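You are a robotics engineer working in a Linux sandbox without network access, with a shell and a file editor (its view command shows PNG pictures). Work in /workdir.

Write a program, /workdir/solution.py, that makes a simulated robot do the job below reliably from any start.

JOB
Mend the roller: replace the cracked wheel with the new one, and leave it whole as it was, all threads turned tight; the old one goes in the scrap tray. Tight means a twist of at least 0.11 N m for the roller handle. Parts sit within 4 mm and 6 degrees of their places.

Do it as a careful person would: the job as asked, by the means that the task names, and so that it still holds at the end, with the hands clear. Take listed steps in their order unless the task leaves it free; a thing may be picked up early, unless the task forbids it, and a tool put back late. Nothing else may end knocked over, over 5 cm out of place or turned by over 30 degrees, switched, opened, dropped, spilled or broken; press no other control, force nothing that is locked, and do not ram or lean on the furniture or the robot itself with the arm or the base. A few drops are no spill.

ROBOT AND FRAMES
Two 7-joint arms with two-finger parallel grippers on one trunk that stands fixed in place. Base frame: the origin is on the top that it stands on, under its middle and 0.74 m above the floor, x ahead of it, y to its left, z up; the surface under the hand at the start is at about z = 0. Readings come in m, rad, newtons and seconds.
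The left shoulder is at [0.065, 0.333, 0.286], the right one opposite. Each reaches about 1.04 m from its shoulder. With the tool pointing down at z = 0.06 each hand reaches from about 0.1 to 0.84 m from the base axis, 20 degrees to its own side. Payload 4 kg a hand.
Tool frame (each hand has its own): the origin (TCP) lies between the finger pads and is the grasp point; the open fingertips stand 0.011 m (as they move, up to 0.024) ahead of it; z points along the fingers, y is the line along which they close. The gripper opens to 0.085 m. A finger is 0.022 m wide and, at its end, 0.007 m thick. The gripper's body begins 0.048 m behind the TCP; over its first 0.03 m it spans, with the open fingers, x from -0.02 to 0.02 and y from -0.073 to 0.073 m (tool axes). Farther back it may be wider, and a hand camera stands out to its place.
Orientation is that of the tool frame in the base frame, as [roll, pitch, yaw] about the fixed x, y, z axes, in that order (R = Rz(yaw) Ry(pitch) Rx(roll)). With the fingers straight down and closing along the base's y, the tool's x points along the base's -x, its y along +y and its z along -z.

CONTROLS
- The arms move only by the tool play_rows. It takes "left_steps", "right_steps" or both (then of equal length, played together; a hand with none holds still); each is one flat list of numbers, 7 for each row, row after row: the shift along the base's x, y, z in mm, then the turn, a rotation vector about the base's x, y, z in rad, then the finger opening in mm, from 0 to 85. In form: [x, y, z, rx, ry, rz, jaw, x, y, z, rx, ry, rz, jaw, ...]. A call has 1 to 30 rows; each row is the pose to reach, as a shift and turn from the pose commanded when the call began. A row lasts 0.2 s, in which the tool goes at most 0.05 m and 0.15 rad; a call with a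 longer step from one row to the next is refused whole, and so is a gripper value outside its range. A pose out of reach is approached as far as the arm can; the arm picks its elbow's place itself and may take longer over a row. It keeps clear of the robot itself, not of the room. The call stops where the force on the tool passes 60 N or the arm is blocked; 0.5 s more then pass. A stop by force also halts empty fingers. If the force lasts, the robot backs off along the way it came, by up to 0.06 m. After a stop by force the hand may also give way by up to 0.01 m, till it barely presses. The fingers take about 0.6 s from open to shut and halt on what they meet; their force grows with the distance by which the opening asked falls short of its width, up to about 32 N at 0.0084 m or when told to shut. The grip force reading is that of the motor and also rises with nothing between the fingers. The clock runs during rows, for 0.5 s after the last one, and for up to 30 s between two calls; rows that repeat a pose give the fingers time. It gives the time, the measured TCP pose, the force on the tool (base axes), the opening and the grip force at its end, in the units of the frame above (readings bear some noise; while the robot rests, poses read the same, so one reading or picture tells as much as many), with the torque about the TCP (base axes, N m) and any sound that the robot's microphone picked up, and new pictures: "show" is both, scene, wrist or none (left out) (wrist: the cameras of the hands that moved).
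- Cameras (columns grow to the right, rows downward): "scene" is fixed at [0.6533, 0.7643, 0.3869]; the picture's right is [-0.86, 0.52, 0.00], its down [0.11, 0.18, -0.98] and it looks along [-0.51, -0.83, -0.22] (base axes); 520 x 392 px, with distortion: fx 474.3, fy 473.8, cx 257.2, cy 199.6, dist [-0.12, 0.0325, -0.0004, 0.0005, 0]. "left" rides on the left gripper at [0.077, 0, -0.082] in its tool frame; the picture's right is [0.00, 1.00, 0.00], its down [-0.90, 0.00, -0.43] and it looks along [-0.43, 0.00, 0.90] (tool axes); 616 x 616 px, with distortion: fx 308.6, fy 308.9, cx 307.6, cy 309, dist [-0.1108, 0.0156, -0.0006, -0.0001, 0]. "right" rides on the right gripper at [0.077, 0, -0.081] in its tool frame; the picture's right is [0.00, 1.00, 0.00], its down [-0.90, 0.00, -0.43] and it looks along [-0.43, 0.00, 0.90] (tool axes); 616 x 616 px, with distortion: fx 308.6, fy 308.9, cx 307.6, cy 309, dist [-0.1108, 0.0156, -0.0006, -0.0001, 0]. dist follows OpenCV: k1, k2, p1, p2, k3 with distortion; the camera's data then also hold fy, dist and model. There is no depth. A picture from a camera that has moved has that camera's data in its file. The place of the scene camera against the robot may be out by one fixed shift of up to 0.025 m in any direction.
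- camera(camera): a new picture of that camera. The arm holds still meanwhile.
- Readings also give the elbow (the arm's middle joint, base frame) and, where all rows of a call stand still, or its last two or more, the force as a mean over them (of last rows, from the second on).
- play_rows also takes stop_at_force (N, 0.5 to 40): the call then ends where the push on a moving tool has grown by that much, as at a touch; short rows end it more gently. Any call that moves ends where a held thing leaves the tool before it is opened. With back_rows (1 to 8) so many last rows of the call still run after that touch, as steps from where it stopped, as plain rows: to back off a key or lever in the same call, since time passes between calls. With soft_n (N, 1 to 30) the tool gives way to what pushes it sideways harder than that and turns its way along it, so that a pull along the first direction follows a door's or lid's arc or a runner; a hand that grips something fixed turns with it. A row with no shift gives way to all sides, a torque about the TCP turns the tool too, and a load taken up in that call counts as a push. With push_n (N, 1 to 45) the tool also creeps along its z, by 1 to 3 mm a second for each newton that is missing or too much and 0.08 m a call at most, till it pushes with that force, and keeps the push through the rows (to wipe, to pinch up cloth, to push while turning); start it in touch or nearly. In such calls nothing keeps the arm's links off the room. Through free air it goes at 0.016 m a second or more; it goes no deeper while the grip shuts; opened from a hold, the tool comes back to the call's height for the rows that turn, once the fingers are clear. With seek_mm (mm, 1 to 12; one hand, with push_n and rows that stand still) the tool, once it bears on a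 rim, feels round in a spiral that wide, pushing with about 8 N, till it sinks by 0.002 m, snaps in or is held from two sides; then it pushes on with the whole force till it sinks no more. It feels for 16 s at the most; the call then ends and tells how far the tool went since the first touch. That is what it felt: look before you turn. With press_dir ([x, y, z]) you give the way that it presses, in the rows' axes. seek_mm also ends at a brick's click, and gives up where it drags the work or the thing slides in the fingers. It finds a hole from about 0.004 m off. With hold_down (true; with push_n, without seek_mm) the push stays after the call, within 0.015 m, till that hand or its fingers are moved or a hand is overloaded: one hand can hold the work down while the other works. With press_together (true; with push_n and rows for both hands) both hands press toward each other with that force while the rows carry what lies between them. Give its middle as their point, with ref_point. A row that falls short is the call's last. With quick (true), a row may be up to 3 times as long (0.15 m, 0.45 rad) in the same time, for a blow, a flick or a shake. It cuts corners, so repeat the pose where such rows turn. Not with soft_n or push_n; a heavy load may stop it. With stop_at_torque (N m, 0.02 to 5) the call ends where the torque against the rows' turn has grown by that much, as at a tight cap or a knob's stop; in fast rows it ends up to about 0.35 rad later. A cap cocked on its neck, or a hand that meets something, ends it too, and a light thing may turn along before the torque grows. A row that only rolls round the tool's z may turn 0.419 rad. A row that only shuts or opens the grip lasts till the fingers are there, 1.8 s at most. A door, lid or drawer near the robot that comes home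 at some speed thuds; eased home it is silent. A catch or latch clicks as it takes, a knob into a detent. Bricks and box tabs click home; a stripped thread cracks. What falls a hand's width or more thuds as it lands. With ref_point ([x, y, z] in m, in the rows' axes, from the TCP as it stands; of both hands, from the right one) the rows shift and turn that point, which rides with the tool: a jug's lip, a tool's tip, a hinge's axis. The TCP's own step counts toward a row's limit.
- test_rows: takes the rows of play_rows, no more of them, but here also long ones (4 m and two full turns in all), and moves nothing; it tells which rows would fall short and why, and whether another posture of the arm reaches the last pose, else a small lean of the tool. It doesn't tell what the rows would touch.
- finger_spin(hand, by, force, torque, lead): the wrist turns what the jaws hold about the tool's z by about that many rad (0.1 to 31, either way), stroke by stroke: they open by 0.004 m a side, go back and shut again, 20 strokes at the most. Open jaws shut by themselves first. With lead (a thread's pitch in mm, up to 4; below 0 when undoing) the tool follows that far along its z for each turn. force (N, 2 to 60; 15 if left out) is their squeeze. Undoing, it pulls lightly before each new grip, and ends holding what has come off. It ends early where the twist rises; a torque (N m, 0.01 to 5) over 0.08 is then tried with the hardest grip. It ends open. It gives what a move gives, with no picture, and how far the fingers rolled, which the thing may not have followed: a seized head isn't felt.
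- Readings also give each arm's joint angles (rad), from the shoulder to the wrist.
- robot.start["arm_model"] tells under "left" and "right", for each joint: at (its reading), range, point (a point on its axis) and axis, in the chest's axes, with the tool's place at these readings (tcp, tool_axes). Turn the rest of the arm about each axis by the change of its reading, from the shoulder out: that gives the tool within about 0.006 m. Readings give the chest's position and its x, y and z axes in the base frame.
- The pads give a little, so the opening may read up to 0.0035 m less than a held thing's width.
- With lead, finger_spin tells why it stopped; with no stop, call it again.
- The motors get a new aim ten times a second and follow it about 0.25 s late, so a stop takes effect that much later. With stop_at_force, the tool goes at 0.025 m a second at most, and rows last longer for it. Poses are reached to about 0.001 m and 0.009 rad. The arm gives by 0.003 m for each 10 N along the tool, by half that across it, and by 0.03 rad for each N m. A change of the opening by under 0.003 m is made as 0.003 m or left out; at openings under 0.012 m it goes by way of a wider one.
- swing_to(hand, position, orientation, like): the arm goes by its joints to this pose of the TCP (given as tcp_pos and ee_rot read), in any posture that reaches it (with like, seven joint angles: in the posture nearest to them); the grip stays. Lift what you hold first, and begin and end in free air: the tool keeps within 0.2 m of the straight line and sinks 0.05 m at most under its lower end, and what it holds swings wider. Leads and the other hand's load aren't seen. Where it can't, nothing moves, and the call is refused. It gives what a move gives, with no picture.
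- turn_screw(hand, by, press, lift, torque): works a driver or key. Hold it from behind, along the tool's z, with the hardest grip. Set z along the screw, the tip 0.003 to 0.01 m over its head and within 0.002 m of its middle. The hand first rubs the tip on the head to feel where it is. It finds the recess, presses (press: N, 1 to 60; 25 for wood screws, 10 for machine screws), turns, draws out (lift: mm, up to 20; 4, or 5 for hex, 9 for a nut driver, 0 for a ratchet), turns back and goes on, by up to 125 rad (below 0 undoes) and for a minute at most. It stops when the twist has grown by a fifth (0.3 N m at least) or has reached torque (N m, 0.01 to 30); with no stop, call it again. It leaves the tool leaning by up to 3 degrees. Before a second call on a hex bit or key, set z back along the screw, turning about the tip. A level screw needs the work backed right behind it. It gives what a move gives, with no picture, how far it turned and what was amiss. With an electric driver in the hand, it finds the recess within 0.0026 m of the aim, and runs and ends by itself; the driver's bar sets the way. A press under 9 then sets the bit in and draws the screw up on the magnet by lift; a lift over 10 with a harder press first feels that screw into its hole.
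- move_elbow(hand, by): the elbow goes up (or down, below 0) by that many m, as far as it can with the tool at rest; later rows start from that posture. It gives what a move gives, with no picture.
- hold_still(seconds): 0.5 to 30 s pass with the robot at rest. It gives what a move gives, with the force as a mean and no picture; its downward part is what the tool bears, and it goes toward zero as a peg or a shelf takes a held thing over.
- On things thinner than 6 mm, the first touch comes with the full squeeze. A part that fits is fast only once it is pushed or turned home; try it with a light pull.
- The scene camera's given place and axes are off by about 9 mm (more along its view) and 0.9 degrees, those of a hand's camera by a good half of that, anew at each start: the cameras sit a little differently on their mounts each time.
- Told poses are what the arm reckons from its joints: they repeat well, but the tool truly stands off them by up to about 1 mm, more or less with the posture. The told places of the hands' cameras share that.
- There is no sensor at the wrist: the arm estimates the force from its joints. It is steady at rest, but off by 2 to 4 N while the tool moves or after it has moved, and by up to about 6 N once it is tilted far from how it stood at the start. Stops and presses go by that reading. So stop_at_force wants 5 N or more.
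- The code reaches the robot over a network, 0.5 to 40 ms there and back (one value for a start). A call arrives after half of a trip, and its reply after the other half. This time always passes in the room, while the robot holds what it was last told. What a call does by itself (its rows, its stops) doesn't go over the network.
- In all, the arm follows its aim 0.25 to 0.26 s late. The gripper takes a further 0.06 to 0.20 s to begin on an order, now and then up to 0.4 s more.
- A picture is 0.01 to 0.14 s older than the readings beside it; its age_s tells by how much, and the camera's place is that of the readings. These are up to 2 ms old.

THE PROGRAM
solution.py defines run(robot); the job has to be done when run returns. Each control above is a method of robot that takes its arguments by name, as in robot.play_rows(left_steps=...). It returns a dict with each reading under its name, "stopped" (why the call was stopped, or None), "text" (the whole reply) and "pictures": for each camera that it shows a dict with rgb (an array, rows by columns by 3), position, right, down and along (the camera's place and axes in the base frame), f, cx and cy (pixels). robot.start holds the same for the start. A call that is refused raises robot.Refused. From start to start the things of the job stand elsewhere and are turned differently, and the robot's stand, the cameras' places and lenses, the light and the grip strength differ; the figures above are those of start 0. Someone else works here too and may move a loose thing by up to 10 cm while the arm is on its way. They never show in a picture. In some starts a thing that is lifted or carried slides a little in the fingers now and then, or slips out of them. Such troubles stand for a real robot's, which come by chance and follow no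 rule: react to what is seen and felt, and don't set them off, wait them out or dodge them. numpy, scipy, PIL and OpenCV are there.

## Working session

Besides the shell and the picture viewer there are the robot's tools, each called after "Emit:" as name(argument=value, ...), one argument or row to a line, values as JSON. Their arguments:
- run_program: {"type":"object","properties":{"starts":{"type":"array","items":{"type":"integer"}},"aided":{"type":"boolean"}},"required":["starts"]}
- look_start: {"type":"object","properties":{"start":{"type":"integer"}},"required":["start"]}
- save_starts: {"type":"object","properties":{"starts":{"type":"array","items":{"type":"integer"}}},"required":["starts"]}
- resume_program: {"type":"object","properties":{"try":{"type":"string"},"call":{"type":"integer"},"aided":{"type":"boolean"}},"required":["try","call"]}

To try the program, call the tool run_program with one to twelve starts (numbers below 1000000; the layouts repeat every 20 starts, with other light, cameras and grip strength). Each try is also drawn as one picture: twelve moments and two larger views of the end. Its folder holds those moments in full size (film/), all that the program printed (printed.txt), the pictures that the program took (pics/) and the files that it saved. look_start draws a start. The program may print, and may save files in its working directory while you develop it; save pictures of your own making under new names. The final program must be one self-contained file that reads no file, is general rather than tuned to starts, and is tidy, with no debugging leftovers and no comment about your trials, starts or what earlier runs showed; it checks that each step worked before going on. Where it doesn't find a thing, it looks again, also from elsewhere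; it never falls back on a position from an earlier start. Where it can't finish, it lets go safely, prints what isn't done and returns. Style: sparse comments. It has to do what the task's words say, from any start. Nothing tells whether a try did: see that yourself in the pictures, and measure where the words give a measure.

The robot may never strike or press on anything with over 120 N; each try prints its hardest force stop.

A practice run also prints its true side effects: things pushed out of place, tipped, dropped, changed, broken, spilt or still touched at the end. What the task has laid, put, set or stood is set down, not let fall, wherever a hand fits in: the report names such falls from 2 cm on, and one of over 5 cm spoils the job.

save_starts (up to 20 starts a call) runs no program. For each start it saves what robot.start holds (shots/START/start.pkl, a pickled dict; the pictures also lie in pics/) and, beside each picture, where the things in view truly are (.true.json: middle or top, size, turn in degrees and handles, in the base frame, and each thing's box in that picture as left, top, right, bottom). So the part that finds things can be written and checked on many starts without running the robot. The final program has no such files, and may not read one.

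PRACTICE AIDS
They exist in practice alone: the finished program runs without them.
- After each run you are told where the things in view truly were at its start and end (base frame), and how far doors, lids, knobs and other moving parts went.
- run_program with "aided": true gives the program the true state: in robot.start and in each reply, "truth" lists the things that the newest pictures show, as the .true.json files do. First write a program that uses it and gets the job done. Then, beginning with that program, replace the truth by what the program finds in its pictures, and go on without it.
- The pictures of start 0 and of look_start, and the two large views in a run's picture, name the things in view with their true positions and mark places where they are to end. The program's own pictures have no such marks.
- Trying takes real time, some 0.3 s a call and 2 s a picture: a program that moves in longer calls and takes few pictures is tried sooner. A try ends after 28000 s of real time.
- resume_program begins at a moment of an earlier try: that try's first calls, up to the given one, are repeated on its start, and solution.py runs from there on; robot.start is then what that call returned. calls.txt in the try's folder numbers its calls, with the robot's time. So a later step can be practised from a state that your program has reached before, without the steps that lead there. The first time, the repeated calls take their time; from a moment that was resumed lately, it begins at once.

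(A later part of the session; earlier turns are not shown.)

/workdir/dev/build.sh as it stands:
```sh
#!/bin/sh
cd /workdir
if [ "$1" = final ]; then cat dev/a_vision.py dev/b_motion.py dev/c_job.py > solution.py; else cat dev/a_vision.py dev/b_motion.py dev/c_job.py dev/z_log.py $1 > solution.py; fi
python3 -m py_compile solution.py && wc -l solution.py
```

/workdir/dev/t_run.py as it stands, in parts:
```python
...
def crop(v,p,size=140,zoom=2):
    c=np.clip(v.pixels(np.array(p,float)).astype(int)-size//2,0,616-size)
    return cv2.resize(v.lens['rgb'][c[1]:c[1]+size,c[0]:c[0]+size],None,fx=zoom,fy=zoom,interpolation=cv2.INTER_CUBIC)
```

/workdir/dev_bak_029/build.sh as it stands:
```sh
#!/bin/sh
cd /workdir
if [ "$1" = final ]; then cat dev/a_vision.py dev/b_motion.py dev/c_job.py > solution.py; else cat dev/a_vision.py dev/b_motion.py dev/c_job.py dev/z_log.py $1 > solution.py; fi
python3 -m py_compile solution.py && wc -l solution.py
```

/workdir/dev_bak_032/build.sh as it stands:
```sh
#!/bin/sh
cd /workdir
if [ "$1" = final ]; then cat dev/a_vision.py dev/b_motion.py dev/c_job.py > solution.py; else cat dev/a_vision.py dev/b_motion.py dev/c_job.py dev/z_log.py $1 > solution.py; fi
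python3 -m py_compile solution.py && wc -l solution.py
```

Emit:
run_program(
  starts=[20200,21201,22205,23206,24207,25209,26212,27214,28215,29216,30217,31218],
)

```text
start 20200: the program ran to its end; ended at 719 s after 482 calls; force stops 0; side effects: none; picture: runs/032_start20200/film.png
truly, at the start (base frame, m): wheel middle [0.2, 0.052, 0.09], turned 180.0 degrees; spacer middle [0.2, 0.052, 0.102], turned 180.0 degrees; wheel middle [0.2, 0.052, 0.114], turned 180.0 degrees; spacer middle [0.2, 0.052, 0.126], turned 180.0 degrees; wheel middle [0.293, -0.047, 0.006], turned 76.0 degrees; spacer middle [0.2, 0.052, 0.149], turned 180.0 degrees; wheel middle [0.2, 0.052, 0.161], turned 180.0 degrees; spacer middle [0.2, 0.052, 0.173], turned 180.0 degrees; wheel middle [0.2, 0.052, 0.185], turned 180.0 degrees; roller handle middle [0.2, 0.052, 0.229], turned 180.0 degrees; cracked wheel middle [0.2, 0.052, 0.138], turned 180.0 degrees; scrap tray top [0.42, 0.032, 0.004], turned 180.0 degrees; dough roller axle middle [0.2, 0.052, 0.107], turned 180.0 degrees; scrap tray middle [0.42, 0.032, 0.013], turned 180.0 degrees
truly, at the end (base frame, m): wheel middle [0.2, 0.052, 0.09], turned 178.0 degrees; spacer middle [0.2, 0.052, 0.102], turned 178.0 degrees; wheel middle [0.2, 0.052, 0.114], turned 178.0 degrees; spacer middle [0.2, 0.052, 0.126], turned 178.0 degrees; wheel middle [0.2, 0.052, 0.138], turned 70.0 degrees; spacer middle [0.2, 0.052, 0.149], turned -120.0 degrees; wheel middle [0.2, 0.052, 0.161], turned -109.0 degrees; spacer middle [0.2, 0.052, 0.173], turned -177.0 degrees; wheel middle [0.2, 0.052, 0.185], turned 179.0 degrees; roller handle middle [0.2, 0.052, 0.229], turned 8.0 degrees; cracked wheel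 middle [0.425, 0.035, 0.01], turned -125.0 degrees; scrap tray top [0.42, 0.032, 0.004], turned 180.0 degrees
The roller is mended and the cracked wheel lies in the scrap tray.

start 21201: the program ran to its end; ended at 696 s after 473 calls; force stops 0; side effects: none; picture: runs/032_start21201/film.png
truly, at the start (base frame, m): wheel middle [0.198, -0.05, 0.09], turned -90.0 degrees; spacer middle [0.198, -0.05, 0.102], turned -90.0 degrees; wheel middle [0.198, -0.05, 0.114], turned -90.0 degrees; spacer middle [0.198, -0.05, 0.126], turned -90.0 degrees; wheel middle [0.181, -0.189, 0.006], turned 82.0 degrees; spacer middle [0.198, -0.05, 0.149], turned -90.0 degrees; wheel middle [0.198, -0.05, 0.161], turned -90.0 degrees; spacer middle [0.198, -0.05, 0.173], turned -90.0 degrees; wheel middle [0.198, -0.05, 0.185], turned -90.0 degrees; roller handle middle [0.198, -0.05, 0.229], turned -90.0 degrees; cracked wheel middle [0.198, -0.05, 0.138], turned -90.0 degrees; scrap tray top [0.218, 0.17, 0.004], turned -90.0 degrees; leaflet middle [0.561, -0.383, 0.133], turned -74.0 degrees; dough roller axle middle [0.198, -0.05, 0.107], turned -90.0 degrees; scrap tray middle [0.218, 0.17, 0.013], turned -90.0 degrees
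truly, at the end (base frame, m): wheel middle [0.198, -0.05, 0.09], turned -89.0 degrees; spacer middle [0.198, -0.05, 0.102], turned -89.0 degrees; wheel middle [0.198, -0.05, 0.114], turned -89.0 degrees; spacer middle [0.198, -0.05, 0.126], turned -89.0 degrees; wheel middle [0.198, -0.05, 0.138], turned 91.0 degrees; spacer middle [0.198, -0.05, 0.149], turned -60.0 degrees; wheel middle [0.198, -0.05, 0.161], turned -89.0 degrees; spacer middle [0.198, -0.05, 0.173], turned -71.0 degrees; wheel middle [0.198, -0.05, 0.185], turned -88.0 degrees; roller handle middle [0.198, -0.05, 0.229], turned -74.0 degrees; cracked wheel middle [0.217, 0.176, 0.01], turned -66.0 degrees; scrap tray top [0.218, 0.17, 0.004], turned -90.0 degrees; leaflet middle [0.561, -0.383, 0.133], turned -74.0 degrees
The roller is mended and the cracked wheel lies in the scrap tray.

start 22205: the program ran to its end; ended at 802 s after 540 calls; force stops 0; side effects: none; picture: runs/032_start22205/film.png
truly, at the start (base frame, m): wheel middle [0.198, 0.25, 0.09], turned -90.0 degrees; spacer middle [0.198, 0.25, 0.102], turned -90.0 degrees; wheel middle [0.198, 0.25, 0.114], turned -90.0 degrees; spacer middle [0.198, 0.25, 0.126], turned -90.0 degrees; wheel middle [0.271, 0.093, 0.006], turned -90.0 degrees; spacer middle [0.198, 0.25, 0.149], turned -90.0 degrees; wheel middle [0.198, 0.25, 0.161], turned -90.0 degrees; spacer middle [0.198, 0.25, 0.173], turned -90.0 degrees; wheel middle [0.198, 0.25, 0.185], turned -90.0 degrees; roller handle middle [0.198, 0.25, 0.229], turned -90.0 degrees; cracked wheel middle [0.198, 0.25, 0.138], turned -90.0 degrees; scrap tray top [0.218, 0.47, 0.004], turned -90.0 degrees; leaflet middle [0.506, -0.003, 0.133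], turned -108.0 degrees; scrap tray middle [0.218, 0.47, 0.013], turned -90.0 degrees; dough roller axle middle [0.198, 0.25, 0.107], turned -90.0 degrees
truly, at the end (base frame, m): wheel middle [0.198, 0.25, 0.09], turned -88.0 degrees; spacer middle [0.198, 0.25, 0.102], turned -88.0 degrees; wheel middle [0.198, 0.25, 0.114], turned -88.0 degrees; spacer middle [0.198, 0.25, 0.126], turned -88.0 degrees; wheel middle [0.198, 0.25, 0.138], turned -128.0 degrees; spacer middle [0.198, 0.25, 0.149], turned -93.0 degrees; wheel middle [0.198, 0.25, 0.161], turned -18.0 degrees; spacer middle [0.198, 0.25, 0.173], turned 13.0 degrees; wheel middle [0.198, 0.25, 0.185], turned -91.0 degrees; roller handle middle [0.198, 0.25, 0.229], turned 174.0 degrees; cracked wheel middle [0.231, 0.472, 0.01], turned 36.0 degrees; scrap tray top [0.218, 0.47, 0.004], turned -90.0 degrees
the cracked wheel was not gripped squarely; looking again
The roller is mended and the cracked wheel lies in the scrap tray.

start 23206: the program ran to its end; ended at 719 s after 487 calls; force stops 0; side effects: none; picture: runs/032_start23206/film.png
truly, at the start (base frame, m): wheel middle [0.5, -0.052, 0.09], turned 0.0 degrees; spacer middle [0.5, -0.052, 0.102], turned 0.0 degrees; wheel middle [0.5, -0.052, 0.114], turned 0.0 degrees; spacer middle [0.5, -0.052, 0.126], turned 0.0 degrees; wheel middle [0.732, -0.018, 0.006], turned 19.0 degrees; spacer middle [0.5, -0.052, 0.149], turned 0.0 degrees; wheel middle [0.5, -0.052, 0.161], turned 0.0 degrees; spacer middle [0.5, -0.052, 0.173], turned 0.0 degrees; wheel middle [0.5, -0.052, 0.185], turned 0.0 degrees; roller handle middle [0.5, -0.052, 0.229], turned 0.0 degrees; cracked wheel middle [0.5, -0.052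, 0.138], turned 0.0 degrees; scrap tray top [0.28, -0.032, 0.004], turned 0.0 degrees; dough roller axle middle [0.5, -0.052, 0.107], turned 0.0 degrees; scrap tray middle [0.28, -0.032, 0.013], turned 0.0 degrees
truly, at the end (base frame, m): wheel middle [0.5, -0.052, 0.09], turned 0.0 degrees; spacer middle [0.5, -0.052, 0.102], turned 0.0 degrees; wheel middle [0.5, -0.052, 0.114], turned 0.0 degrees; spacer middle [0.5, -0.052, 0.126], turned 0.0 degrees; wheel middle [0.5, -0.052, 0.138], turned 0.0 degrees; spacer middle [0.5, -0.052, 0.149], turned 36.0 degrees; wheel middle [0.501, -0.052, 0.161], turned -36.0 degrees; spacer middle [0.5, -0.052, 0.173], turned 18.0 degrees; wheel middle [0.501, -0.052, 0.185], turned -1.0 degrees; roller handle middle [0.5, -0.052, 0.229], turned -162.0 degrees; cracked wheel middle [0.284, -0.028, 0.01], turned 54.0 degrees; scrap tray top [0.28, -0.032, 0.004], turned 0.0 degrees
The roller is mended and the cracked wheel lies in the scrap tray.

start 24207: the program ran to its end; ended at 698 s after 476 calls; force stops 0; side effects: none; picture: runs/032_start24207/film.png
truly, at the start (base frame, m): wheel middle [0.5, -0.052, 0.09], turned 0.0 degrees; spacer middle [0.5, -0.052, 0.102], turned 0.0 degrees; wheel middle [0.5, -0.052, 0.114], turned 0.0 degrees; spacer middle [0.5, -0.052, 0.126], turned 0.0 degrees; wheel middle [0.511, 0.058, 0.006], turned 113.0 degrees; spacer middle [0.5, -0.052, 0.149], turned 0.0 degrees; wheel middle [0.5, -0.052, 0.161], turned 0.0 degrees; spacer middle [0.5, -0.052, 0.173], turned 0.0 degrees; wheel middle [0.5, -0.052, 0.185], turned 0.0 degrees; roller handle middle [0.5, -0.052, 0.229], turned 0.0 degrees; cracked wheel middle [0.5, -0.052, 0.138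], turned 0.0 degrees; scrap tray top [0.28, -0.032, 0.004], turned 0.0 degrees; dough roller axle middle [0.5, -0.052, 0.107], turned 0.0 degrees; scrap tray middle [0.28, -0.032, 0.013], turned 0.0 degrees
truly, at the end (base frame, m): wheel middle [0.5, -0.052, 0.09], turned 0.0 degrees; spacer middle [0.5, -0.052, 0.102], turned 0.0 degrees; wheel middle [0.5, -0.052, 0.114], turned 0.0 degrees; spacer middle [0.5, -0.052, 0.126], turned 0.0 degrees; wheel middle [0.5, -0.052, 0.138], turned 72.0 degrees; spacer middle [0.5, -0.052, 0.149], turned 30.0 degrees; wheel middle [0.5, -0.052, 0.161], turned -36.0 degrees; spacer middle [0.5, -0.052, 0.173], turned 48.0 degrees; wheel middle [0.5, -0.052, 0.185], turned -1.0 degrees; roller handle middle [0.5, -0.052, 0.229], turned 18.0 degrees; cracked wheel middle [0.281, -0.025, 0.01], turned 55.0 degrees; scrap tray top [0.28, -0.032, 0.004], turned 0.0 degrees
The roller is mended and the cracked wheel lies in the scrap tray.

start 25209: the program ran to its end; ended at 724 s after 492 calls; force stops 0; side effects: none; picture: runs/032_start25209/film.png
truly, at the start (base frame, m): wheel middle [0.198, -0.05, 0.09], turned -90.0 degrees; spacer middle [0.198, -0.05, 0.102], turned -90.0 degrees; wheel middle [0.198, -0.05, 0.114], turned -90.0 degrees; spacer middle [0.198, -0.05, 0.126], turned -90.0 degrees; wheel middle [0.116, 0.047, 0.006], turned -146.0 degrees; spacer middle [0.198, -0.05, 0.149], turned -90.0 degrees; wheel middle [0.198, -0.05, 0.161], turned -90.0 degrees; spacer middle [0.198, -0.05, 0.173], turned -90.0 degrees; wheel middle [0.198, -0.05, 0.185], turned -90.0 degrees; roller handle middle [0.198, -0.05, 0.229], turned -90.0 degrees; cracked wheel middle [0.198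, -0.05, 0.138], turned -90.0 degrees; scrap tray top [0.218, 0.17, 0.004], turned -90.0 degrees; dough roller axle middle [0.198, -0.05, 0.107], turned -90.0 degrees; scrap tray middle [0.218, 0.17, 0.013], turned -90.0 degrees; leaflet middle [0.541, -0.324, 0.133], turned -89.0 degrees
truly, at the end (base frame, m): wheel middle [0.198, -0.05, 0.09], turned -89.0 degrees; spacer middle [0.198, -0.05, 0.102], turned -89.0 degrees; wheel middle [0.198, -0.05, 0.114], turned -89.0 degrees; spacer middle [0.198, -0.05, 0.126], turned -89.0 degrees; wheel middle [0.198, -0.05, 0.138], turned -161.0 degrees; spacer middle [0.198, -0.05, 0.149], turned -96.0 degrees; wheel middle [0.198, -0.05, 0.161], turned -90.0 degrees; spacer middle [0.198, -0.05, 0.173], turned -144.0 degrees; wheel middle [0.198, -0.05, 0.185], turned -90.0 degrees; roller handle middle [0.198, -0.05, 0.229], turned -72.0 degrees; cracked wheel middle [0.214, 0.174, 0.01], turned -36.0 degrees; scrap tray top [0.218, 0.17, 0.004], turned -90.0 degrees; leaflet middle [0.541, -0.324, 0.133], turned -89.0 degrees
the wheel slipped from the fingers; looking again
The roller is mended and the cracked wheel lies in the scrap tray.

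start 26212: the program ran to its end; ended at 717 s after 474 calls; force stops 0; side effects: none; picture: runs/032_start26212/film.png
truly, at the start (base frame, m): wheel middle [0.2, 0.052, 0.09], turned 180.0 degrees; spacer middle [0.2, 0.052, 0.102], turned 180.0 degrees; wheel middle [0.2, 0.052, 0.114], turned 180.0 degrees; spacer middle [0.2, 0.052, 0.126], turned 180.0 degrees; wheel middle [0.246, -0.058, 0.006], turned -113.0 degrees; spacer middle [0.2, 0.052, 0.149], turned 180.0 degrees; wheel middle [0.2, 0.052, 0.161], turned 180.0 degrees; spacer middle [0.2, 0.052, 0.173], turned 180.0 degrees; wheel middle [0.2, 0.052, 0.185], turned 180.0 degrees; roller handle middle [0.2, 0.052, 0.229], turned 180.0 degrees; cracked wheel middle [0.2, 0.052, 0.138], turned 180.0 degrees; scrap tray top [0.42, 0.032, 0.004], turned 180.0 degrees; dough roller axle middle [0.2, 0.052, 0.107], turned 180.0 degrees; scrap tray middle [0.42, 0.032, 0.013], turned 180.0 degrees
truly, at the end (base frame, m): wheel middle [0.2, 0.052, 0.09], turned -179.0 degrees; spacer middle [0.2, 0.052, 0.102], turned -179.0 degrees; wheel middle [0.2, 0.052, 0.114], turned -179.0 degrees; spacer middle [0.2, 0.052, 0.126], turned -179.0 degrees; wheel middle [0.2, 0.052, 0.138], turned -107.0 degrees; spacer middle [0.2, 0.052, 0.149], turned -148.0 degrees; wheel middle [0.2, 0.052, 0.161], turned -178.0 degrees; spacer middle [0.2, 0.052, 0.173], turned -167.0 degrees; wheel middle [0.2, 0.052, 0.185], turned -178.0 degrees; roller handle middle [0.2, 0.052, 0.229], turned -178.0 degrees; cracked wheel middle [0.421, 0.035, 0.01], turned -127.0 degrees; scrap tray top [0.42, 0.032, 0.004], turned 180.0 degrees
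The roller is mended and the cracked wheel lies in the scrap tray.

start 27214: the program ran to its end; ended at 737 s after 506 calls; force stops 0; side effects: none; picture: runs/032_start27214/film.png
truly, at the start (base frame, m): wheel middle [0.5, -0.052, 0.09], turned 0.0 degrees; spacer middle [0.5, -0.052, 0.102], turned 0.0 degrees; wheel middle [0.5, -0.052, 0.114], turned 0.0 degrees; spacer middle [0.5, -0.052, 0.126], turned 0.0 degrees; wheel middle [0.507, -0.205, 0.006], turned 99.0 degrees; spacer middle [0.5, -0.052, 0.149], turned 0.0 degrees; wheel middle [0.5, -0.052, 0.161], turned 0.0 degrees; spacer middle [0.5, -0.052, 0.173], turned 0.0 degrees; wheel middle [0.5, -0.052, 0.185], turned 0.0 degrees; roller handle middle [0.5, -0.052, 0.229], turned 0.0 degrees; cracked wheel middle [0.5, -0.052, 0.138], turned 0.0 degrees; scrap tray top [0.28, -0.032, 0.004], turned 0.0 degrees; dough roller axle middle [0.5, -0.052, 0.107], turned 0.0 degrees; scrap tray middle [0.28, -0.032, 0.013], turned 0.0 degrees
truly, at the end (base frame, m): wheel middle [0.5, -0.052, 0.09], turned 1.0 degrees; spacer middle [0.5, -0.052, 0.102], turned 1.0 degrees; wheel middle [0.5, -0.052, 0.114], turned 1.0 degrees; spacer middle [0.5, -0.052, 0.126], turned 1.0 degrees; wheel middle [0.5, -0.052, 0.138], turned 73.0 degrees; spacer middle [0.5, -0.052, 0.149], turned 1.0 degrees; wheel middle [0.5, -0.052, 0.161], turned 1.0 degrees; spacer middle [0.5, -0.052, 0.173], turned 2.0 degrees; wheel middle [0.5, -0.052, 0.185], turned 1.0 degrees; roller handle middle [0.5, -0.052, 0.229], turned 21.0 degrees; cracked wheel middle [0.281, -0.031, 0.01], turned 54.0 degrees; scrap tray top [0.28, -0.032, 0.004], turned 0.0 degrees
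the wheel was not gripped squarely; looking again
The roller is mended and the cracked wheel lies in the scrap tray.

start 28215: the program ran to its end; ended at 820 s after 543 calls; force stops 0; side effects: none; picture: runs/032_start28215/film.png
truly, at the start (base frame, m): wheel middle [0.198, 0.3, 0.09], turned -90.0 degrees; spacer middle [0.198, 0.3, 0.102], turned -90.0 degrees; wheel middle [0.198, 0.3, 0.114], turned -90.0 degrees; spacer middle [0.198, 0.3, 0.126], turned -90.0 degrees; wheel middle [0.318, 0.268, 0.006], turned 131.0 degrees; spacer middle [0.198, 0.3, 0.149], turned -90.0 degrees; wheel middle [0.198, 0.3, 0.161], turned -90.0 degrees; spacer middle [0.198, 0.3, 0.173], turned -90.0 degrees; wheel middle [0.198, 0.3, 0.185], turned -90.0 degrees; roller handle middle [0.198, 0.3, 0.229], turned -90.0 degrees; cracked wheel middle [0.198, 0.3, 0.138], turned -90.0 degrees; scrap tray top [0.218, 0.52, 0.004], turned -90.0 degrees; dough roller axle middle [0.198, 0.3, 0.107], turned -90.0 degrees
truly, at the end (base frame, m): wheel middle [0.198, 0.3, 0.09], turned -89.0 degrees; spacer middle [0.198, 0.3, 0.102], turned -89.0 degrees; wheel middle [0.198, 0.3, 0.114], turned -89.0 degrees; spacer middle [0.198, 0.3, 0.126], turned -89.0 degrees; wheel middle [0.198, 0.3, 0.138], turned 163.0 degrees; spacer middle [0.198, 0.3, 0.149], turned -83.0 degrees; wheel middle [0.198, 0.3, 0.161], turned -126.0 degrees; spacer middle [0.198, 0.3, 0.173], turned -139.0 degrees; wheel middle [0.198, 0.3, 0.185], turned -126.0 degrees; roller handle middle [0.198, 0.3, 0.229], turned 39.0 degrees; cracked wheel middle [0.232, 0.522, 0.01], turned -44.0 degrees; scrap tray top [0.218, 0.52, 0.004], turned -90.0 degrees
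The roller is mended and the cracked wheel lies in the scrap tray.

start 29216: the program ran to its end; ended at 815 s after 553 calls; force stops 0; side effects: none; picture: runs/032_start29216/film.png
truly, at the start (base frame, m): wheel middle [0.198, 0.2, 0.09], turned -90.0 degrees; spacer middle [0.198, 0.2, 0.102], turned -90.0 degrees; wheel middle [0.198, 0.2, 0.114], turned -90.0 degrees; spacer middle [0.198, 0.2, 0.126], turned -90.0 degrees; wheel middle [0.306, 0.136, 0.006], turned -159.0 degrees; spacer middle [0.198, 0.2, 0.149], turned -90.0 degrees; wheel middle [0.198, 0.2, 0.161], turned -90.0 degrees; spacer middle [0.198, 0.2, 0.173], turned -90.0 degrees; wheel middle [0.198, 0.2, 0.185], turned -90.0 degrees; roller handle middle [0.198, 0.2, 0.229], turned -90.0 degrees; cracked wheel middle [0.198, 0.2, 0.138], turned -90.0 degrees; scrap tray top [0.218, 0.42, 0.004], turned -90.0 degrees; leaflet middle [0.566, -0.082, 0.133], turned -76.0 degrees; scrap tray middle [0.218, 0.42, 0.013], turned -90.0 degrees; dough roller axle middle [0.198, 0.2, 0.107], turned -90.0 degrees
truly, at the end (base frame, m): wheel middle [0.198, 0.2, 0.09], turned -90.0 degrees; spacer middle [0.198, 0.2, 0.102], turned -90.0 degrees; wheel middle [0.198, 0.2, 0.114], turned -90.0 degrees; spacer middle [0.198, 0.2, 0.126], turned -90.0 degrees; wheel middle [0.198, 0.2, 0.138], turned -90.0 degrees; spacer middle [0.198, 0.2, 0.149], turned -126.0 degrees; wheel middle [0.198, 0.2, 0.161], turned -90.0 degrees; spacer middle [0.198, 0.2, 0.173], turned -35.0 degrees; wheel middle [0.198, 0.2, 0.185], turned -54.0 degrees; roller handle middle [0.198, 0.2, 0.229], turned -45.0 degrees; cracked wheel middle [0.231, 0.418, 0.01], turned 1.0 degrees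; scrap tray top [0.218, 0.42, 0.004], turned -90.0 degrees; leaflet middle [0.566, -0.082, 0.133], turned -76.0 degrees
The roller is mended and the cracked wheel lies in the scrap tray.

start 30217: the program ran to its end; ended at 707 s after 478 calls; force stops 0; side effects: none; picture: runs/032_start30217/film.png
truly, at the start (base frame, m): wheel middle [0.198, -0.05, 0.09], turned -90.0 degrees; spacer middle [0.198, -0.05, 0.102], turned -90.0 degrees; wheel middle [0.198, -0.05, 0.114], turned -90.0 degrees; spacer middle [0.198, -0.05, 0.126], turned -90.0 degrees; wheel middle [0.081, -0.083, 0.006], turned 43.0 degrees; wheel middle [0.198, -0.05, 0.161], turned -90.0 degrees; wheel middle [0.198, -0.05, 0.185], turned -90.0 degrees; roller handle middle [0.198, -0.05, 0.229], turned -90.0 degrees; cracked wheel middle [0.198, -0.05, 0.138], turned -90.0 degrees; scrap tray top [0.218, 0.17, 0.004], turned -90.0 degrees; leaflet middle [0.513, -0.376, 0.133], turned -101.0 degrees; dough roller axle middle [0.198, -0.05, 0.107], turned -90.0 degrees; scrap tray middle [0.218, 0.17, 0.013], turned -90.0 degrees
truly, at the end (base frame, m): wheel middle [0.198, -0.05, 0.09], turned -92.0 degrees; spacer middle [0.198, -0.05, 0.102], turned -92.0 degrees; wheel middle [0.198, -0.05, 0.114], turned -92.0 degrees; wheel middle [0.198, -0.05, 0.138], turned 52.0 degrees; wheel middle [0.198, -0.05, 0.161], turned -93.0 degrees; wheel middle [0.198, -0.05, 0.185], turned -92.0 degrees; roller handle middle [0.198, -0.05, 0.229], turned -77.0 degrees; cracked wheel middle [0.215, 0.174, 0.01], turned -36.0 degrees; scrap tray top [0.218, 0.17, 0.004], turned -90.0 degrees; leaflet middle [0.513, -0.376, 0.133], turned -101.0 degrees
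The roller is mended and the cracked wheel lies in the scrap tray.

start 31218: the program ran to its end; ended at 716 s after 486 calls; force stops 0; side effects: none; picture: runs/032_start31218/film.png
truly, at the start (base frame, m): wheel middle [0.198, -0.05, 0.09], turned -90.0 degrees; spacer middle [0.198, -0.05, 0.102], turned -90.0 degrees; wheel middle [0.198, -0.05, 0.114], turned -90.0 degrees; spacer middle [0.198, -0.05, 0.126], turned -90.0 degrees; wheel middle [0.222, -0.167, 0.006], turned -109.0 degrees; spacer middle [0.198, -0.05, 0.149], turned -90.0 degrees; wheel middle [0.198, -0.05, 0.161], turned -90.0 degrees; spacer middle [0.198, -0.05, 0.173], turned -90.0 degrees; wheel middle [0.198, -0.05, 0.185], turned -90.0 degrees; roller handle middle [0.198, -0.05, 0.229], turned -90.0 degrees; cracked wheel middle [0.198, -0.05, 0.138], turned -90.0 degrees; scrap tray top [0.218, 0.17, 0.004], turned -90.0 degrees; dough roller axle middle [0.198, -0.05, 0.107], turned -90.0 degrees; scrap tray middle [0.218, 0.17, 0.013], turned -90.0 degrees
truly, at the end (base frame, m): wheel middle [0.198, -0.05, 0.09], turned -90.0 degrees; spacer middle [0.198, -0.05, 0.102], turned -90.0 degrees; wheel middle [0.198, -0.05, 0.114], turned -90.0 degrees; spacer middle [0.198, -0.05, 0.126], turned -90.0 degrees; wheel middle [0.198, -0.05, 0.138], turned -90.0 degrees; spacer middle [0.198, -0.05, 0.149], turned -87.0 degrees; wheel middle [0.198, -0.05, 0.161], turned -126.0 degrees; spacer middle [0.198, -0.05, 0.173], turned -54.0 degrees; wheel middle [0.198, -0.05, 0.185], turned -90.0 degrees; roller handle middle [0.198, -0.05, 0.229], turned 104.0 degrees; cracked wheel middle [0.21, 0.17, 0.01], turned -37.0 degrees; scrap tray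 top [0.218, 0.17, 0.004], turned -90.0 degrees; leaflet middle [0.573, -0.4, 0.133], turned -79.0 degrees
The roller is mended and the cracked wheel lies in the scrap tray.
```

```bash
cd /workdir && cat dev/z_drop.py | head -40; dev/build.sh dev/z_drop.py
```

```text
# ---- practice only: lets parts fall now and then, to exercise the recovery ----
_rng = np.random.default_rng()
_dropped = {}
_go = Arm.go
def _go2(self, *way, **k):
    part = self.load
    if part and not k.get('stop_at_force') and not part.on_axle and self.pose[2] > 0.05 and _dropped.get(id(part), 0) < 1 \
            and _rng.random() < (0.3 if part.shape is HANDLE else 0.16):
        _dropped[id(part)] = 1
        poses = between(self.pose, way, 0.035, 0.13)
        n = int(_rng.integers(1, len(poses) + 1))
        if n > 1: self.rows(poses[:min(n - 1, 22)])
        self.jaw = part.shape.width + 0.01
        self.read(self.robot.play_rows(**self.steps(poses[min(n - 1, 22):][:3]))); self.jaw = 0.0
        self.read(self.robot.play_rows(**self.steps([self.pose] * 6)))
        _log('DROPPED', part.name, _ps(self.pose)); print('(test drop of %s at %d s)' % (part.name, _S['t']))
        self.rows([self.pose])
    return _go(self, *way, **k)
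Arm.go = _go2
1656 solution.py
```

Emit:
run_program(
  starts=[81,85,86,92,96,99],
  aided=true,
)

```text
start 81: the program ran to its end; ended at 978 s after 702 calls; force stops 0; side effects: none; picture: runs/033_start81/film.png
truly, at the start (base frame, m): wheel middle [0.198, -0.05, 0.09], turned -90.0 degrees; spacer middle [0.198, -0.05, 0.102], turned -90.0 degrees; wheel middle [0.198, -0.05, 0.114], turned -90.0 degrees; spacer middle [0.198, -0.05, 0.126], turned -90.0 degrees; wheel middle [0.181, -0.189, 0.006], turned 82.0 degrees; spacer middle [0.198, -0.05, 0.149], turned -90.0 degrees; wheel middle [0.198, -0.05, 0.161], turned -90.0 degrees; spacer middle [0.198, -0.05, 0.173], turned -90.0 degrees; wheel middle [0.198, -0.05, 0.185], turned -90.0 degrees; roller handle middle [0.198, -0.05, 0.229], turned -90.0 degrees; cracked wheel middle [0.198, -0.05, 0.138], turned -90.0 degrees; scrap tray top [0.218, 0.17, 0.004], turned -90.0 degrees; leaflet middle [0.561, -0.383, 0.133], turned -74.0 degrees; dough roller axle middle [0.198, -0.05, 0.107], turned -90.0 degrees; scrap tray middle [0.218, 0.17, 0.013], turned -90.0 degrees
truly, at the end (base frame, m): wheel middle [0.198, -0.05, 0.09], turned -88.0 degrees; spacer middle [0.198, -0.05, 0.102], turned -88.0 degrees; wheel middle [0.198, -0.05, 0.114], turned -88.0 degrees; spacer middle [0.198, -0.05, 0.126], turned -88.0 degrees; wheel middle [0.198, -0.05, 0.138], turned 129.0 degrees; spacer middle [0.198, -0.05, 0.149], turned 38.0 degrees; wheel middle [0.198, -0.05, 0.161], turned -88.0 degrees; spacer middle [0.198, -0.05, 0.173], turned -143.0 degrees; wheel middle [0.198, -0.05, 0.185], turned -89.0 degrees; roller handle middle [0.198, -0.05, 0.229], turned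 -83.0 degrees; cracked wheel middle [0.218, 0.17, 0.01], turned 0.0 degrees; scrap tray top [0.218, 0.17, 0.004], turned -90.0 degrees; leaflet middle [0.561, -0.383, 0.133], turned -74.0 degrees
(test drop of handle at 167 s)
the handle slipped from the fingers; looking again
(test drop of cracked wheel at 317 s)
the cracked wheel slipped from the fingers; looking again
(test drop of wheel at 524 s)
the wheel slipped from the fingers; looking again
the fingers met something above the wheel; looking again
(test drop of spacer at 611 s)
the spacer slipped from the fingers; looking again
The roller is mended and the cracked wheel lies in the scrap tray.
END sim 978 cpu 42 pics 83

start 85: the program ran to its end; ended at 632 s after 467 calls; force stops 0; side effects: docker worn on the floor; docker worn was dropped, not set down; picture: runs/033_start85/film.png
truly, at the start (base frame, m): wheel middle [0.198, 0.25, 0.09], turned -90.0 degrees; spacer middle [0.198, 0.25, 0.102], turned -90.0 degrees; wheel middle [0.198, 0.25, 0.114], turned -90.0 degrees; spacer middle [0.198, 0.25, 0.126], turned -90.0 degrees; wheel middle [0.271, 0.093, 0.006], turned -90.0 degrees; spacer middle [0.198, 0.25, 0.149], turned -90.0 degrees; wheel middle [0.198, 0.25, 0.161], turned -90.0 degrees; spacer middle [0.198, 0.25, 0.173], turned -90.0 degrees; wheel middle [0.198, 0.25, 0.185], turned -90.0 degrees; roller handle middle [0.198, 0.25, 0.229], turned -90.0 degrees; cracked wheel middle [0.198, 0.25, 0.138], turned -90.0 degrees; scrap tray top [0.218, 0.47, 0.004], turned -90.0 degrees; leaflet middle [0.506, -0.003, 0.133], turned -108.0 degrees; dough roller axle middle [0.198, 0.25, 0.107], turned -90.0 degrees; scrap tray middle [0.218, 0.47, 0.013],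 turned -90.0 degrees
truly, at the end (base frame, m): wheel middle [0.198, 0.25, 0.09], turned -89.0 degrees; spacer middle [0.198, 0.25, 0.102], turned -89.0 degrees; wheel middle [0.198, 0.25, 0.114], turned -89.0 degrees; spacer middle [0.198, 0.25, 0.126], turned -89.0 degrees; wheel middle [0.271, 0.093, 0.006], turned -90.0 degrees; wheel middle [0.207, -0.014, 0.006], turned -92.0 degrees; spacer middle [0.154, 0.089, 0.006], turned -90.0 degrees; wheel middle [0.343, 0.191, 0.006], turned -90.0 degrees; roller handle middle [0.289, 0.506, 0.014], turned -174.0 degrees; scrap tray top [0.218, 0.47, 0.004], turned -90.0 degrees
(test drop of handle at 162 s)
the handle slipped from the fingers; looking again
the spacer slipped from the fingers; looking again
(test drop of wheel at 253 s)
the wheel slipped from the fingers; looking again
(test drop of cracked wheel at 401 s)
the cracked wheel slipped from the fingers; looking again
Stopped: the cracked wheel was not found. Not done: put the cracked wheel in the tray; put on the new wheel; put on the spacer; put on the wheel; put on the spacer; put on the wheel; screw the handle on tight.
END sim 632 cpu 63 pics 65

start 86: the program ran to its end; ended at 957 s after 705 calls; force stops 0; side effects: none; picture: runs/033_start86/film.png
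truly, at the start (base frame, m): wheel middle [0.5, -0.052, 0.09], turned 0.0 degrees; spacer middle [0.5, -0.052, 0.102], turned 0.0 degrees; wheel middle [0.5, -0.052, 0.114], turned 0.0 degrees; spacer middle [0.5, -0.052, 0.126], turned 0.0 degrees; wheel middle [0.732, -0.018, 0.006], turned 19.0 degrees; spacer middle [0.5, -0.052, 0.149], turned 0.0 degrees; wheel middle [0.5, -0.052, 0.161], turned 0.0 degrees; spacer middle [0.5, -0.052, 0.173], turned 0.0 degrees; wheel middle [0.5, -0.052, 0.185], turned 0.0 degrees; roller handle middle [0.5, -0.052, 0.229], turned 0.0 degrees; cracked wheel middle [0.5, -0.052, 0.138], turned 0.0 degrees; scrap tray top [0.28, -0.032, 0.004], turned 0.0 degrees; dough roller axle middle [0.5, -0.052, 0.107], turned 0.0 degrees; scrap tray middle [0.28, -0.032, 0.013], turned 0.0 degrees
truly, at the end (base frame, m): wheel middle [0.5, -0.052, 0.09], turned 4.0 degrees; spacer middle [0.5, -0.052, 0.102], turned 4.0 degrees; wheel middle [0.5, -0.052, 0.114], turned 4.0 degrees; spacer middle [0.5, -0.052, 0.126], turned 4.0 degrees; wheel middle [0.5, -0.052, 0.138], turned 73.0 degrees; spacer middle [0.5, -0.052, 0.149], turned -174.0 degrees; wheel middle [0.5, -0.052, 0.161], turned -33.0 degrees; spacer middle [0.5, -0.052, 0.173], turned -39.0 degrees; wheel middle [0.5, -0.052, 0.185], turned 2.0 degrees; roller handle middle [0.5, -0.052, 0.229], turned 180.0 degrees; cracked wheel middle [0.282, -0.027, 0.01], turned -84.0 degrees; scrap tray top [0.279, -0.032, 0.004], turned -1.0 degrees
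(test drop of handle at 173 s)
the handle slipped from the fingers; looking again
(test drop of wheel at 218 s)
the wheel slipped from the fingers; looking again
(test drop of cracked wheel at 339 s)
the cracked wheel slipped from the fingers; looking again
(test drop of new wheel at 447 s)
the new wheel slipped from the fingers; looking again
(test drop of spacer at 531 s)
the spacer slipped from the fingers; looking again
(test drop of wheel at 620 s)
the wheel slipped from the fingers; looking again
The roller is mended and the cracked wheel lies in the scrap tray.
END sim 958 cpu 48 pics 89

start 92: the program ran to its end; ended at 902 s after 650 calls; force stops 0; side effects: none; picture: runs/033_start92/film.png
truly, at the start (base frame, m): wheel middle [0.2, 0.052, 0.09], turned 180.0 degrees; spacer middle [0.2, 0.052, 0.102], turned -180.0 degrees; wheel middle [0.2, 0.052, 0.114], turned -180.0 degrees; spacer middle [0.2, 0.052, 0.126], turned -180.0 degrees; wheel middle [0.246, -0.058, 0.006], turned -113.0 degrees; spacer middle [0.2, 0.052, 0.149], turned 180.0 degrees; wheel middle [0.2, 0.052, 0.161], turned 180.0 degrees; spacer middle [0.2, 0.052, 0.173], turned 180.0 degrees; wheel middle [0.2, 0.052, 0.185], turned 180.0 degrees; roller handle middle [0.2, 0.052, 0.229], turned 180.0 degrees; cracked wheel middle [0.2, 0.052, 0.138], turned -180.0 degrees; scrap tray top [0.42, 0.032, 0.004], turned 180.0 degrees; dough roller axle middle [0.2, 0.052, 0.107], turned 180.0 degrees; scrap tray middle [0.42, 0.032, 0.013], turned 180.0 degrees
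truly, at the end (base frame, m): wheel middle [0.2, 0.052, 0.09], turned -180.0 degrees; spacer middle [0.2, 0.052, 0.102], turned -180.0 degrees; wheel middle [0.2, 0.052, 0.114], turned -180.0 degrees; spacer middle [0.2, 0.052, 0.126], turned -180.0 degrees; wheel middle [0.2, 0.052, 0.138], turned -108.0 degrees; spacer middle [0.2, 0.052, 0.149], turned -9.0 degrees; wheel middle [0.2, 0.052, 0.161], turned 37.0 degrees; spacer middle [0.2, 0.052, 0.173], turned 41.0 degrees; wheel middle [0.2, 0.052, 0.185], turned 144.0 degrees; roller handle middle [0.2, 0.052, 0.229], turned -173.0 degrees; cracked wheel middle [0.426, 0.035, 0.01], turned -126.0 degrees; scrap tray top [0.42, 0.032, 0.004], turned -180.0 degrees
(test drop of wheel at 188 s)
the wheel slipped from the fingers; looking again
(test drop of spacer at 216 s)
the spacer slipped from the fingers; looking again
(test drop of spacer at 273 s)
the spacer slipped from the fingers; looking again
(test drop of wheel at 415 s)
the wheel slipped from the fingers; looking again
(test drop of handle at 687 s)
The roller is mended and the cracked wheel lies in the scrap tray.
END sim 902 cpu 45 pics 81

start 96: the program ran to its end; ended at 964 s after 681 calls; force stops 0; side effects: none; picture: runs/033_start96/film.png
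truly, at the start (base frame, m): wheel middle [0.198, 0.2, 0.09], turned -90.0 degrees; spacer middle [0.198, 0.2, 0.102], turned -90.0 degrees; wheel middle [0.198, 0.2, 0.114], turned -90.0 degrees; spacer middle [0.198, 0.2, 0.126], turned -90.0 degrees; wheel middle [0.306, 0.136, 0.006], turned -159.0 degrees; spacer middle [0.198, 0.2, 0.149], turned -90.0 degrees; wheel middle [0.198, 0.2, 0.161], turned -90.0 degrees; spacer middle [0.198, 0.2, 0.173], turned -90.0 degrees; wheel middle [0.198, 0.2, 0.185], turned -90.0 degrees; roller handle middle [0.198, 0.2, 0.229], turned -90.0 degrees; cracked wheel middle [0.198, 0.2, 0.138], turned -90.0 degrees; scrap tray top [0.218, 0.42, 0.004], turned -90.0 degrees; leaflet middle [0.566, -0.082, 0.133], turned -76.0 degrees; dough roller axle middle [0.198, 0.2, 0.107], turned -90.0 degrees; scrap tray middle [0.218, 0.42, 0.013], turned -90.0 degrees
truly, at the end (base frame, m): wheel middle [0.198, 0.2, 0.09], turned -90.0 degrees; spacer middle [0.198, 0.2, 0.102], turned -90.0 degrees; wheel middle [0.198, 0.2, 0.114], turned -90.0 degrees; spacer middle [0.198, 0.2, 0.126], turned -90.0 degrees; wheel middle [0.198, 0.2, 0.138], turned -54.0 degrees; spacer middle [0.198, 0.2, 0.149], turned -67.0 degrees; wheel middle [0.198, 0.2, 0.161], turned -126.0 degrees; spacer middle [0.198, 0.2, 0.173], turned -1.0 degrees; wheel middle [0.199, 0.2, 0.185], turned -91.0 degrees; roller handle middle [0.198, 0.2, 0.229], turned -102.0 degrees; cracked wheel middle [0.224, 0.423, 0.01], turned -70.0 degrees; scrap tray top [0.218, 0.42, 0.004], turned -90.0 degrees; leaflet middle [0.566, -0.082, 0.133], turned -76.0 degrees
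(test drop of handle at 161 s)
the handle slipped from the fingers; looking again
(test drop of spacer at 278 s)
the spacer slipped from the fingers; looking again
(test drop of new wheel at 457 s)
the new wheel slipped from the fingers; looking again
(test drop of spacer at 632 s)
the spacer slipped from the fingers; looking again
(test drop of wheel at 733 s)
the wheel slipped from the fingers; looking again
The roller is mended and the cracked wheel lies in the scrap tray.
END sim 964 cpu 56 pics 86

start 99: the program ran to its end; ended at 569 s after 444 calls; force stops 0; side effects: none; picture: runs/033_start99/film.png
truly, at the start (base frame, m): wheel middle [0.198, -0.05, 0.09], turned -90.0 degrees; spacer middle [0.198, -0.05, 0.102], turned -90.0 degrees; wheel middle [0.198, -0.05, 0.114], turned -90.0 degrees; spacer middle [0.198, -0.05, 0.126], turned -90.0 degrees; wheel middle [0.097, -0.132, 0.006], turned -126.0 degrees; spacer middle [0.198, -0.05, 0.149], turned -90.0 degrees; wheel middle [0.198, -0.05, 0.161], turned -90.0 degrees; spacer middle [0.198, -0.05, 0.173], turned -90.0 degrees; wheel middle [0.198, -0.05, 0.185], turned -90.0 degrees; roller handle middle [0.198, -0.05, 0.229], turned -90.0 degrees; cracked wheel middle [0.198, -0.05, 0.138], turned -90.0 degrees; scrap tray top [0.218, 0.17, 0.004], turned -90.0 degrees; leaflet middle [0.523, -0.425, 0.133], turned -97.0 degrees; dough roller axle middle [0.198, -0.05, 0.107], turned -90.0 degrees
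truly, at the end (base frame, m): wheel middle [0.197, -0.05, 0.09], turned -90.0 degrees; spacer middle [0.197, -0.05, 0.102], turned -90.0 degrees; wheel middle [0.197, -0.05, 0.114], turned -90.0 degrees; spacer middle [0.197, -0.05, 0.126], turned -90.0 degrees; wheel middle [0.197, -0.05, 0.138], turned -162.0 degrees; spacer middle [0.197, -0.05, 0.149], turned -126.0 degrees; wheel middle [0.198, -0.05, 0.161], turned -95.0 degrees; spacer middle [0.198, -0.05, 0.173], turned -117.0 degrees; wheel middle [0.235, 0.204, 0.014], turned 23.0 degrees; roller handle middle [0.312, -0.167, 0.035], turned 90.0 degrees; cracked wheel middle [0.213, 0.17, 0.01], turned -34.0 degrees; scrap tray top [0.218, 0.17, 0.004], turned -90.0 degrees; scrap tray middle [0.218, 0.17, 0.013], turned -90.0 degrees; leaflet middle [0.523, -0.425, 0.133], turned -97.0 degrees; dough roller axle middle [0.198, -0.05, 0.107], turned -90.0 degrees
(test drop of handle at 153 s)
the handle slipped from the fingers; looking again
(test drop of spacer at 362 s)
the spacer slipped from the fingers; looking again
(test drop of wheel at 397 s)
the wheel slipped from the fingers; looking again
(test drop of spacer at 430 s)
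the spacer slipped from the fingers; looking again
(test drop of wheel at 460 s)
the wheel slipped from the fingers; looking again
Stopped: the wheel is out of reach. Not done: put on the wheel; screw the handle on tight.
END sim 569 cpu 44 pics 59
```

```bash
cd /workdir && awk '$1>=445' runs/033_start99/log.txt | sed 's/q=\[.*//' | cut -c1-170 | head -50; python3 - <<'E'
from PIL import Image
import glob
fs=sorted(glob.glob('/workdir/runs/033_start99/pics/*.png'))[-4:]
M=Image.new('RGB',(4*380,380))
for k,f in enumerate(fs):
    M.paste(Image.open(f).convert('RGB').crop((118,60,498,440)),(k*380,0))
M.save('/tmp/m2.png')
E
```

```text
 445.7   reach l 70 c=0.05 [360.3, -51.7, 96.2] [-0.3, -0.1, -125.7] 
 451.6   grip 54.4 [360.2, -51.7, 21.9] [0.1, 0.1, -126.1]
 452.7 THREAD ['wheel']
 455.9   reach l 10 c=0.70 [228.3, -10.1, 248.6] [-0.2, -1.0, -126.5] 
 456.6   in hand wheel True [-0.3, -0.3, 16.6] axis [0.2, 1.6] yaw 0.2 q=0.88 | T wheel [228.0, -11.0, 233.0] -18 1 [228.6, -9.8, 231.9]
 456.6   fit axle spacer 1 [198.8, -49.7, 173.2] yaw 0.2 tilt 0.3 q=1.00 | T spacer [198.0, -50.0, 173.0] -3 0
 458.1   ! l  ['heard: thud'] [198.3, -49.8, 247.5] [-1.3, -0.2, -125.6] o=64.8 f [0.1, 0.4, 0.6]
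 460.2 DROPPED wheel [198.2, -49.6, 248.1] [-1.3, -0.2, -125.6]
 460.9 RECOVER ['wheel']
 464.9   reach l 36 c=0.02 [198.1, -50.3, 259.9] [-0.2, 0.1, -119.9] 
 468.9   reach l 36 c=0.11 [198.5, -50.4, 259.6] [0.1, -0.4, -40.1] 
 469.6   fit axle wheel 2 [199.8, -51.9, 180.7] yaw -9.0 tilt 0.4 q=0.21 | T spacer [198.0, -50.0, 173.0] -9 0
 469.6   fit axle wheel 2 [198.7, -51.2, 184.4] yaw -5.1 tilt 0.4 q=0.15 | T spacer [198.0, -50.0, 173.0] -9 0
 469.6   fit axle wheel 2 [199.8, -48.8, 185.2] yaw 2.4 tilt 0.3 q=0.13 | T spacer [198.0, -50.0, 173.0] -9 0
 469.6   fit axle wheel 2 [197.5, -48.7, 193.7] yaw 13.7 tilt 0.4 q=0.13 | T spacer [198.0, -50.0, 173.0] -9 0
 469.6   fit axle wheel 2 [199.8, -51.8, 199.4] yaw 15.8 tilt 0.3 q=0.16 | T spacer [198.0, -50.0, 173.0] -9 0
 469.6   fit axle wheel 2 [198.2, -50.1, 197.8] yaw 10.4 tilt 0.2 q=0.12 | T spacer [198.0, -50.0, 173.0] -9 0
 469.6   fit axle wheel 2 [197.7, -48.3, 213.0] yaw -13.1 tilt 0.5 q=0.14 | T spacer [198.0, -50.0, 173.0] -9 0
 469.6   fit axle wheel 2 [197.6, -48.8, 213.4] yaw -13.6 tilt 0.6 q=0.16 | T spacer [198.0, -50.0, 173.0] -9 0
 469.6   fit axle wheel 2 [197.0, -48.1, 213.7] yaw -11.5 tilt 0.4 q=0.16 | T spacer [198.0, -50.0, 173.0] -9 0
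 469.6 SEARCH ['wheel', '']
 475.1   reach l 168 c=2.12 [-31.1, -205.9, 337.9] [0.2, -0.0, -59.6] 
 475.9   fit rest wheel 1 [215.7, 173.2, 10.0] yaw 2.1 tilt 0.2 q=0.00 | T cracked [213.0, 170.0, 10.0] 2 0
 478.6   reach l 168 c=0.03 [172.9, -203.6, 321.6] [0.1, 15.0, -60.0] 
 482.9   reach l 168 c=0.03 [371.1, -3.8, 320.6] [-0.4, 15.2, -60.0] 
 483.6   fit rest wheel 1 [213.8, 170.6, 10.0] yaw 1.6 tilt 0.1 q=0.00 | T cracked [213.0, 170.0, 10.0] 2 0
 483.6   fit rest wheel 1 [233.8, 210.0, 10.0] yaw 17.5 tilt 0.7 q=0.51 | T wheel [235.0, 204.0, 14.0] -13 14
 487.2   reach l 192 c=0.19 [233.8, 287.0, 337.8] [0.3, 0.1, -89.9] 
 487.9   fit rest wheel 1 [236.1, 204.8, 10.0] yaw -12.7 tilt 0.1 q=0.71 | T wheel [235.0, 204.0, 14.0] -13 14
 490.4   reach l 192 c=0.39 [352.7, 200.2, 338.0] [0.2, -0.0, -89.9] 
 491.1   fit rest wheel 1 [233.5, 206.7, 10.0] yaw -14.0 tilt 0.4 q=0.57 | T wheel [235.0, 204.0, 14.0] -13 14
 491.1   tray 3 ([232.0, 170.0], 90)
 491.1 MOUNT ['wheel']
 494.8   reach l 114 c=1.39 [475.4, 408.5, 420.3] [-0.1, 0.1, -127.7] 
 502.1   straightened [ 2.  -0.6  1.6  1.2  0.6  1.8  1.9] [-0.3  0.3  0.   1.2 -0.   1.7  2.4] [459.2, -471.7, 420.4] [0.1, -0.0, 117.5]
 509.8   reach r 42 c=2.20 [234.6, 210.5, 102.9] [-0.2, -10.7, 94.3] 
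 513.8   reach r 9 c=0.98 [234.3, 209.9, 103.4] [-0.0, -11.0, 168.8] 
 520.4   reach r 9 c=0.79 [234.7, 210.0, 122.4] [-0.2, -10.8, 20.0] 
 524.8   reach r 9 c=0.74 [234.3, 211.2, 203.0] [0.1, -10.7, 94.6] 
 525.5   fit rest wheel 4 [235.7, 204.7, 10.1] yaw -14.0 tilt 13.6 q=0.70 | T wheel [235.0, 204.0, 14.0] -13 14
 525.5   reach r 42 NONE
 525.5 RAKE ['left', 'wheel']
 546.3   reach r 114 c=0.74 [459.3, -471.0, 419.9] [0.2, -0.4, 117.1] 
 553.1   reach l 120 c=1.18 [255.7, 196.3, 125.9] [-0.0, -14.7, -22.5] 
 553.9   fit rest wheel 1 [231.7, 206.2, 10.0] yaw -15.8 tilt 4.7 q=0.46 | T wheel [235.0, 204.0, 14.0] -13 14
 557.4   reach l 9 c=0.78 [255.9, 196.0, 125.6] [0.1, -15.0, 52.1] 
 558.1   fit rest wheel 1 [232.8, 202.1, 10.3] yaw -13.7 tilt 2.9 q=0.47 | T wheel [235.0, 204.0, 14.0] -13 14
 564.2   reach l 9 c=1.23 [255.5, 196.7, 145.0] [-0.1, -14.6, -96.8] 
 565.0   fit rest wheel 1 [235.4, 207.8, 9.9] yaw -14.2 tilt 5.8 q=0.59 | T wheel [235.0, 204.0, 14.0] -13 14
 565.0   reach l 0 NONE
```

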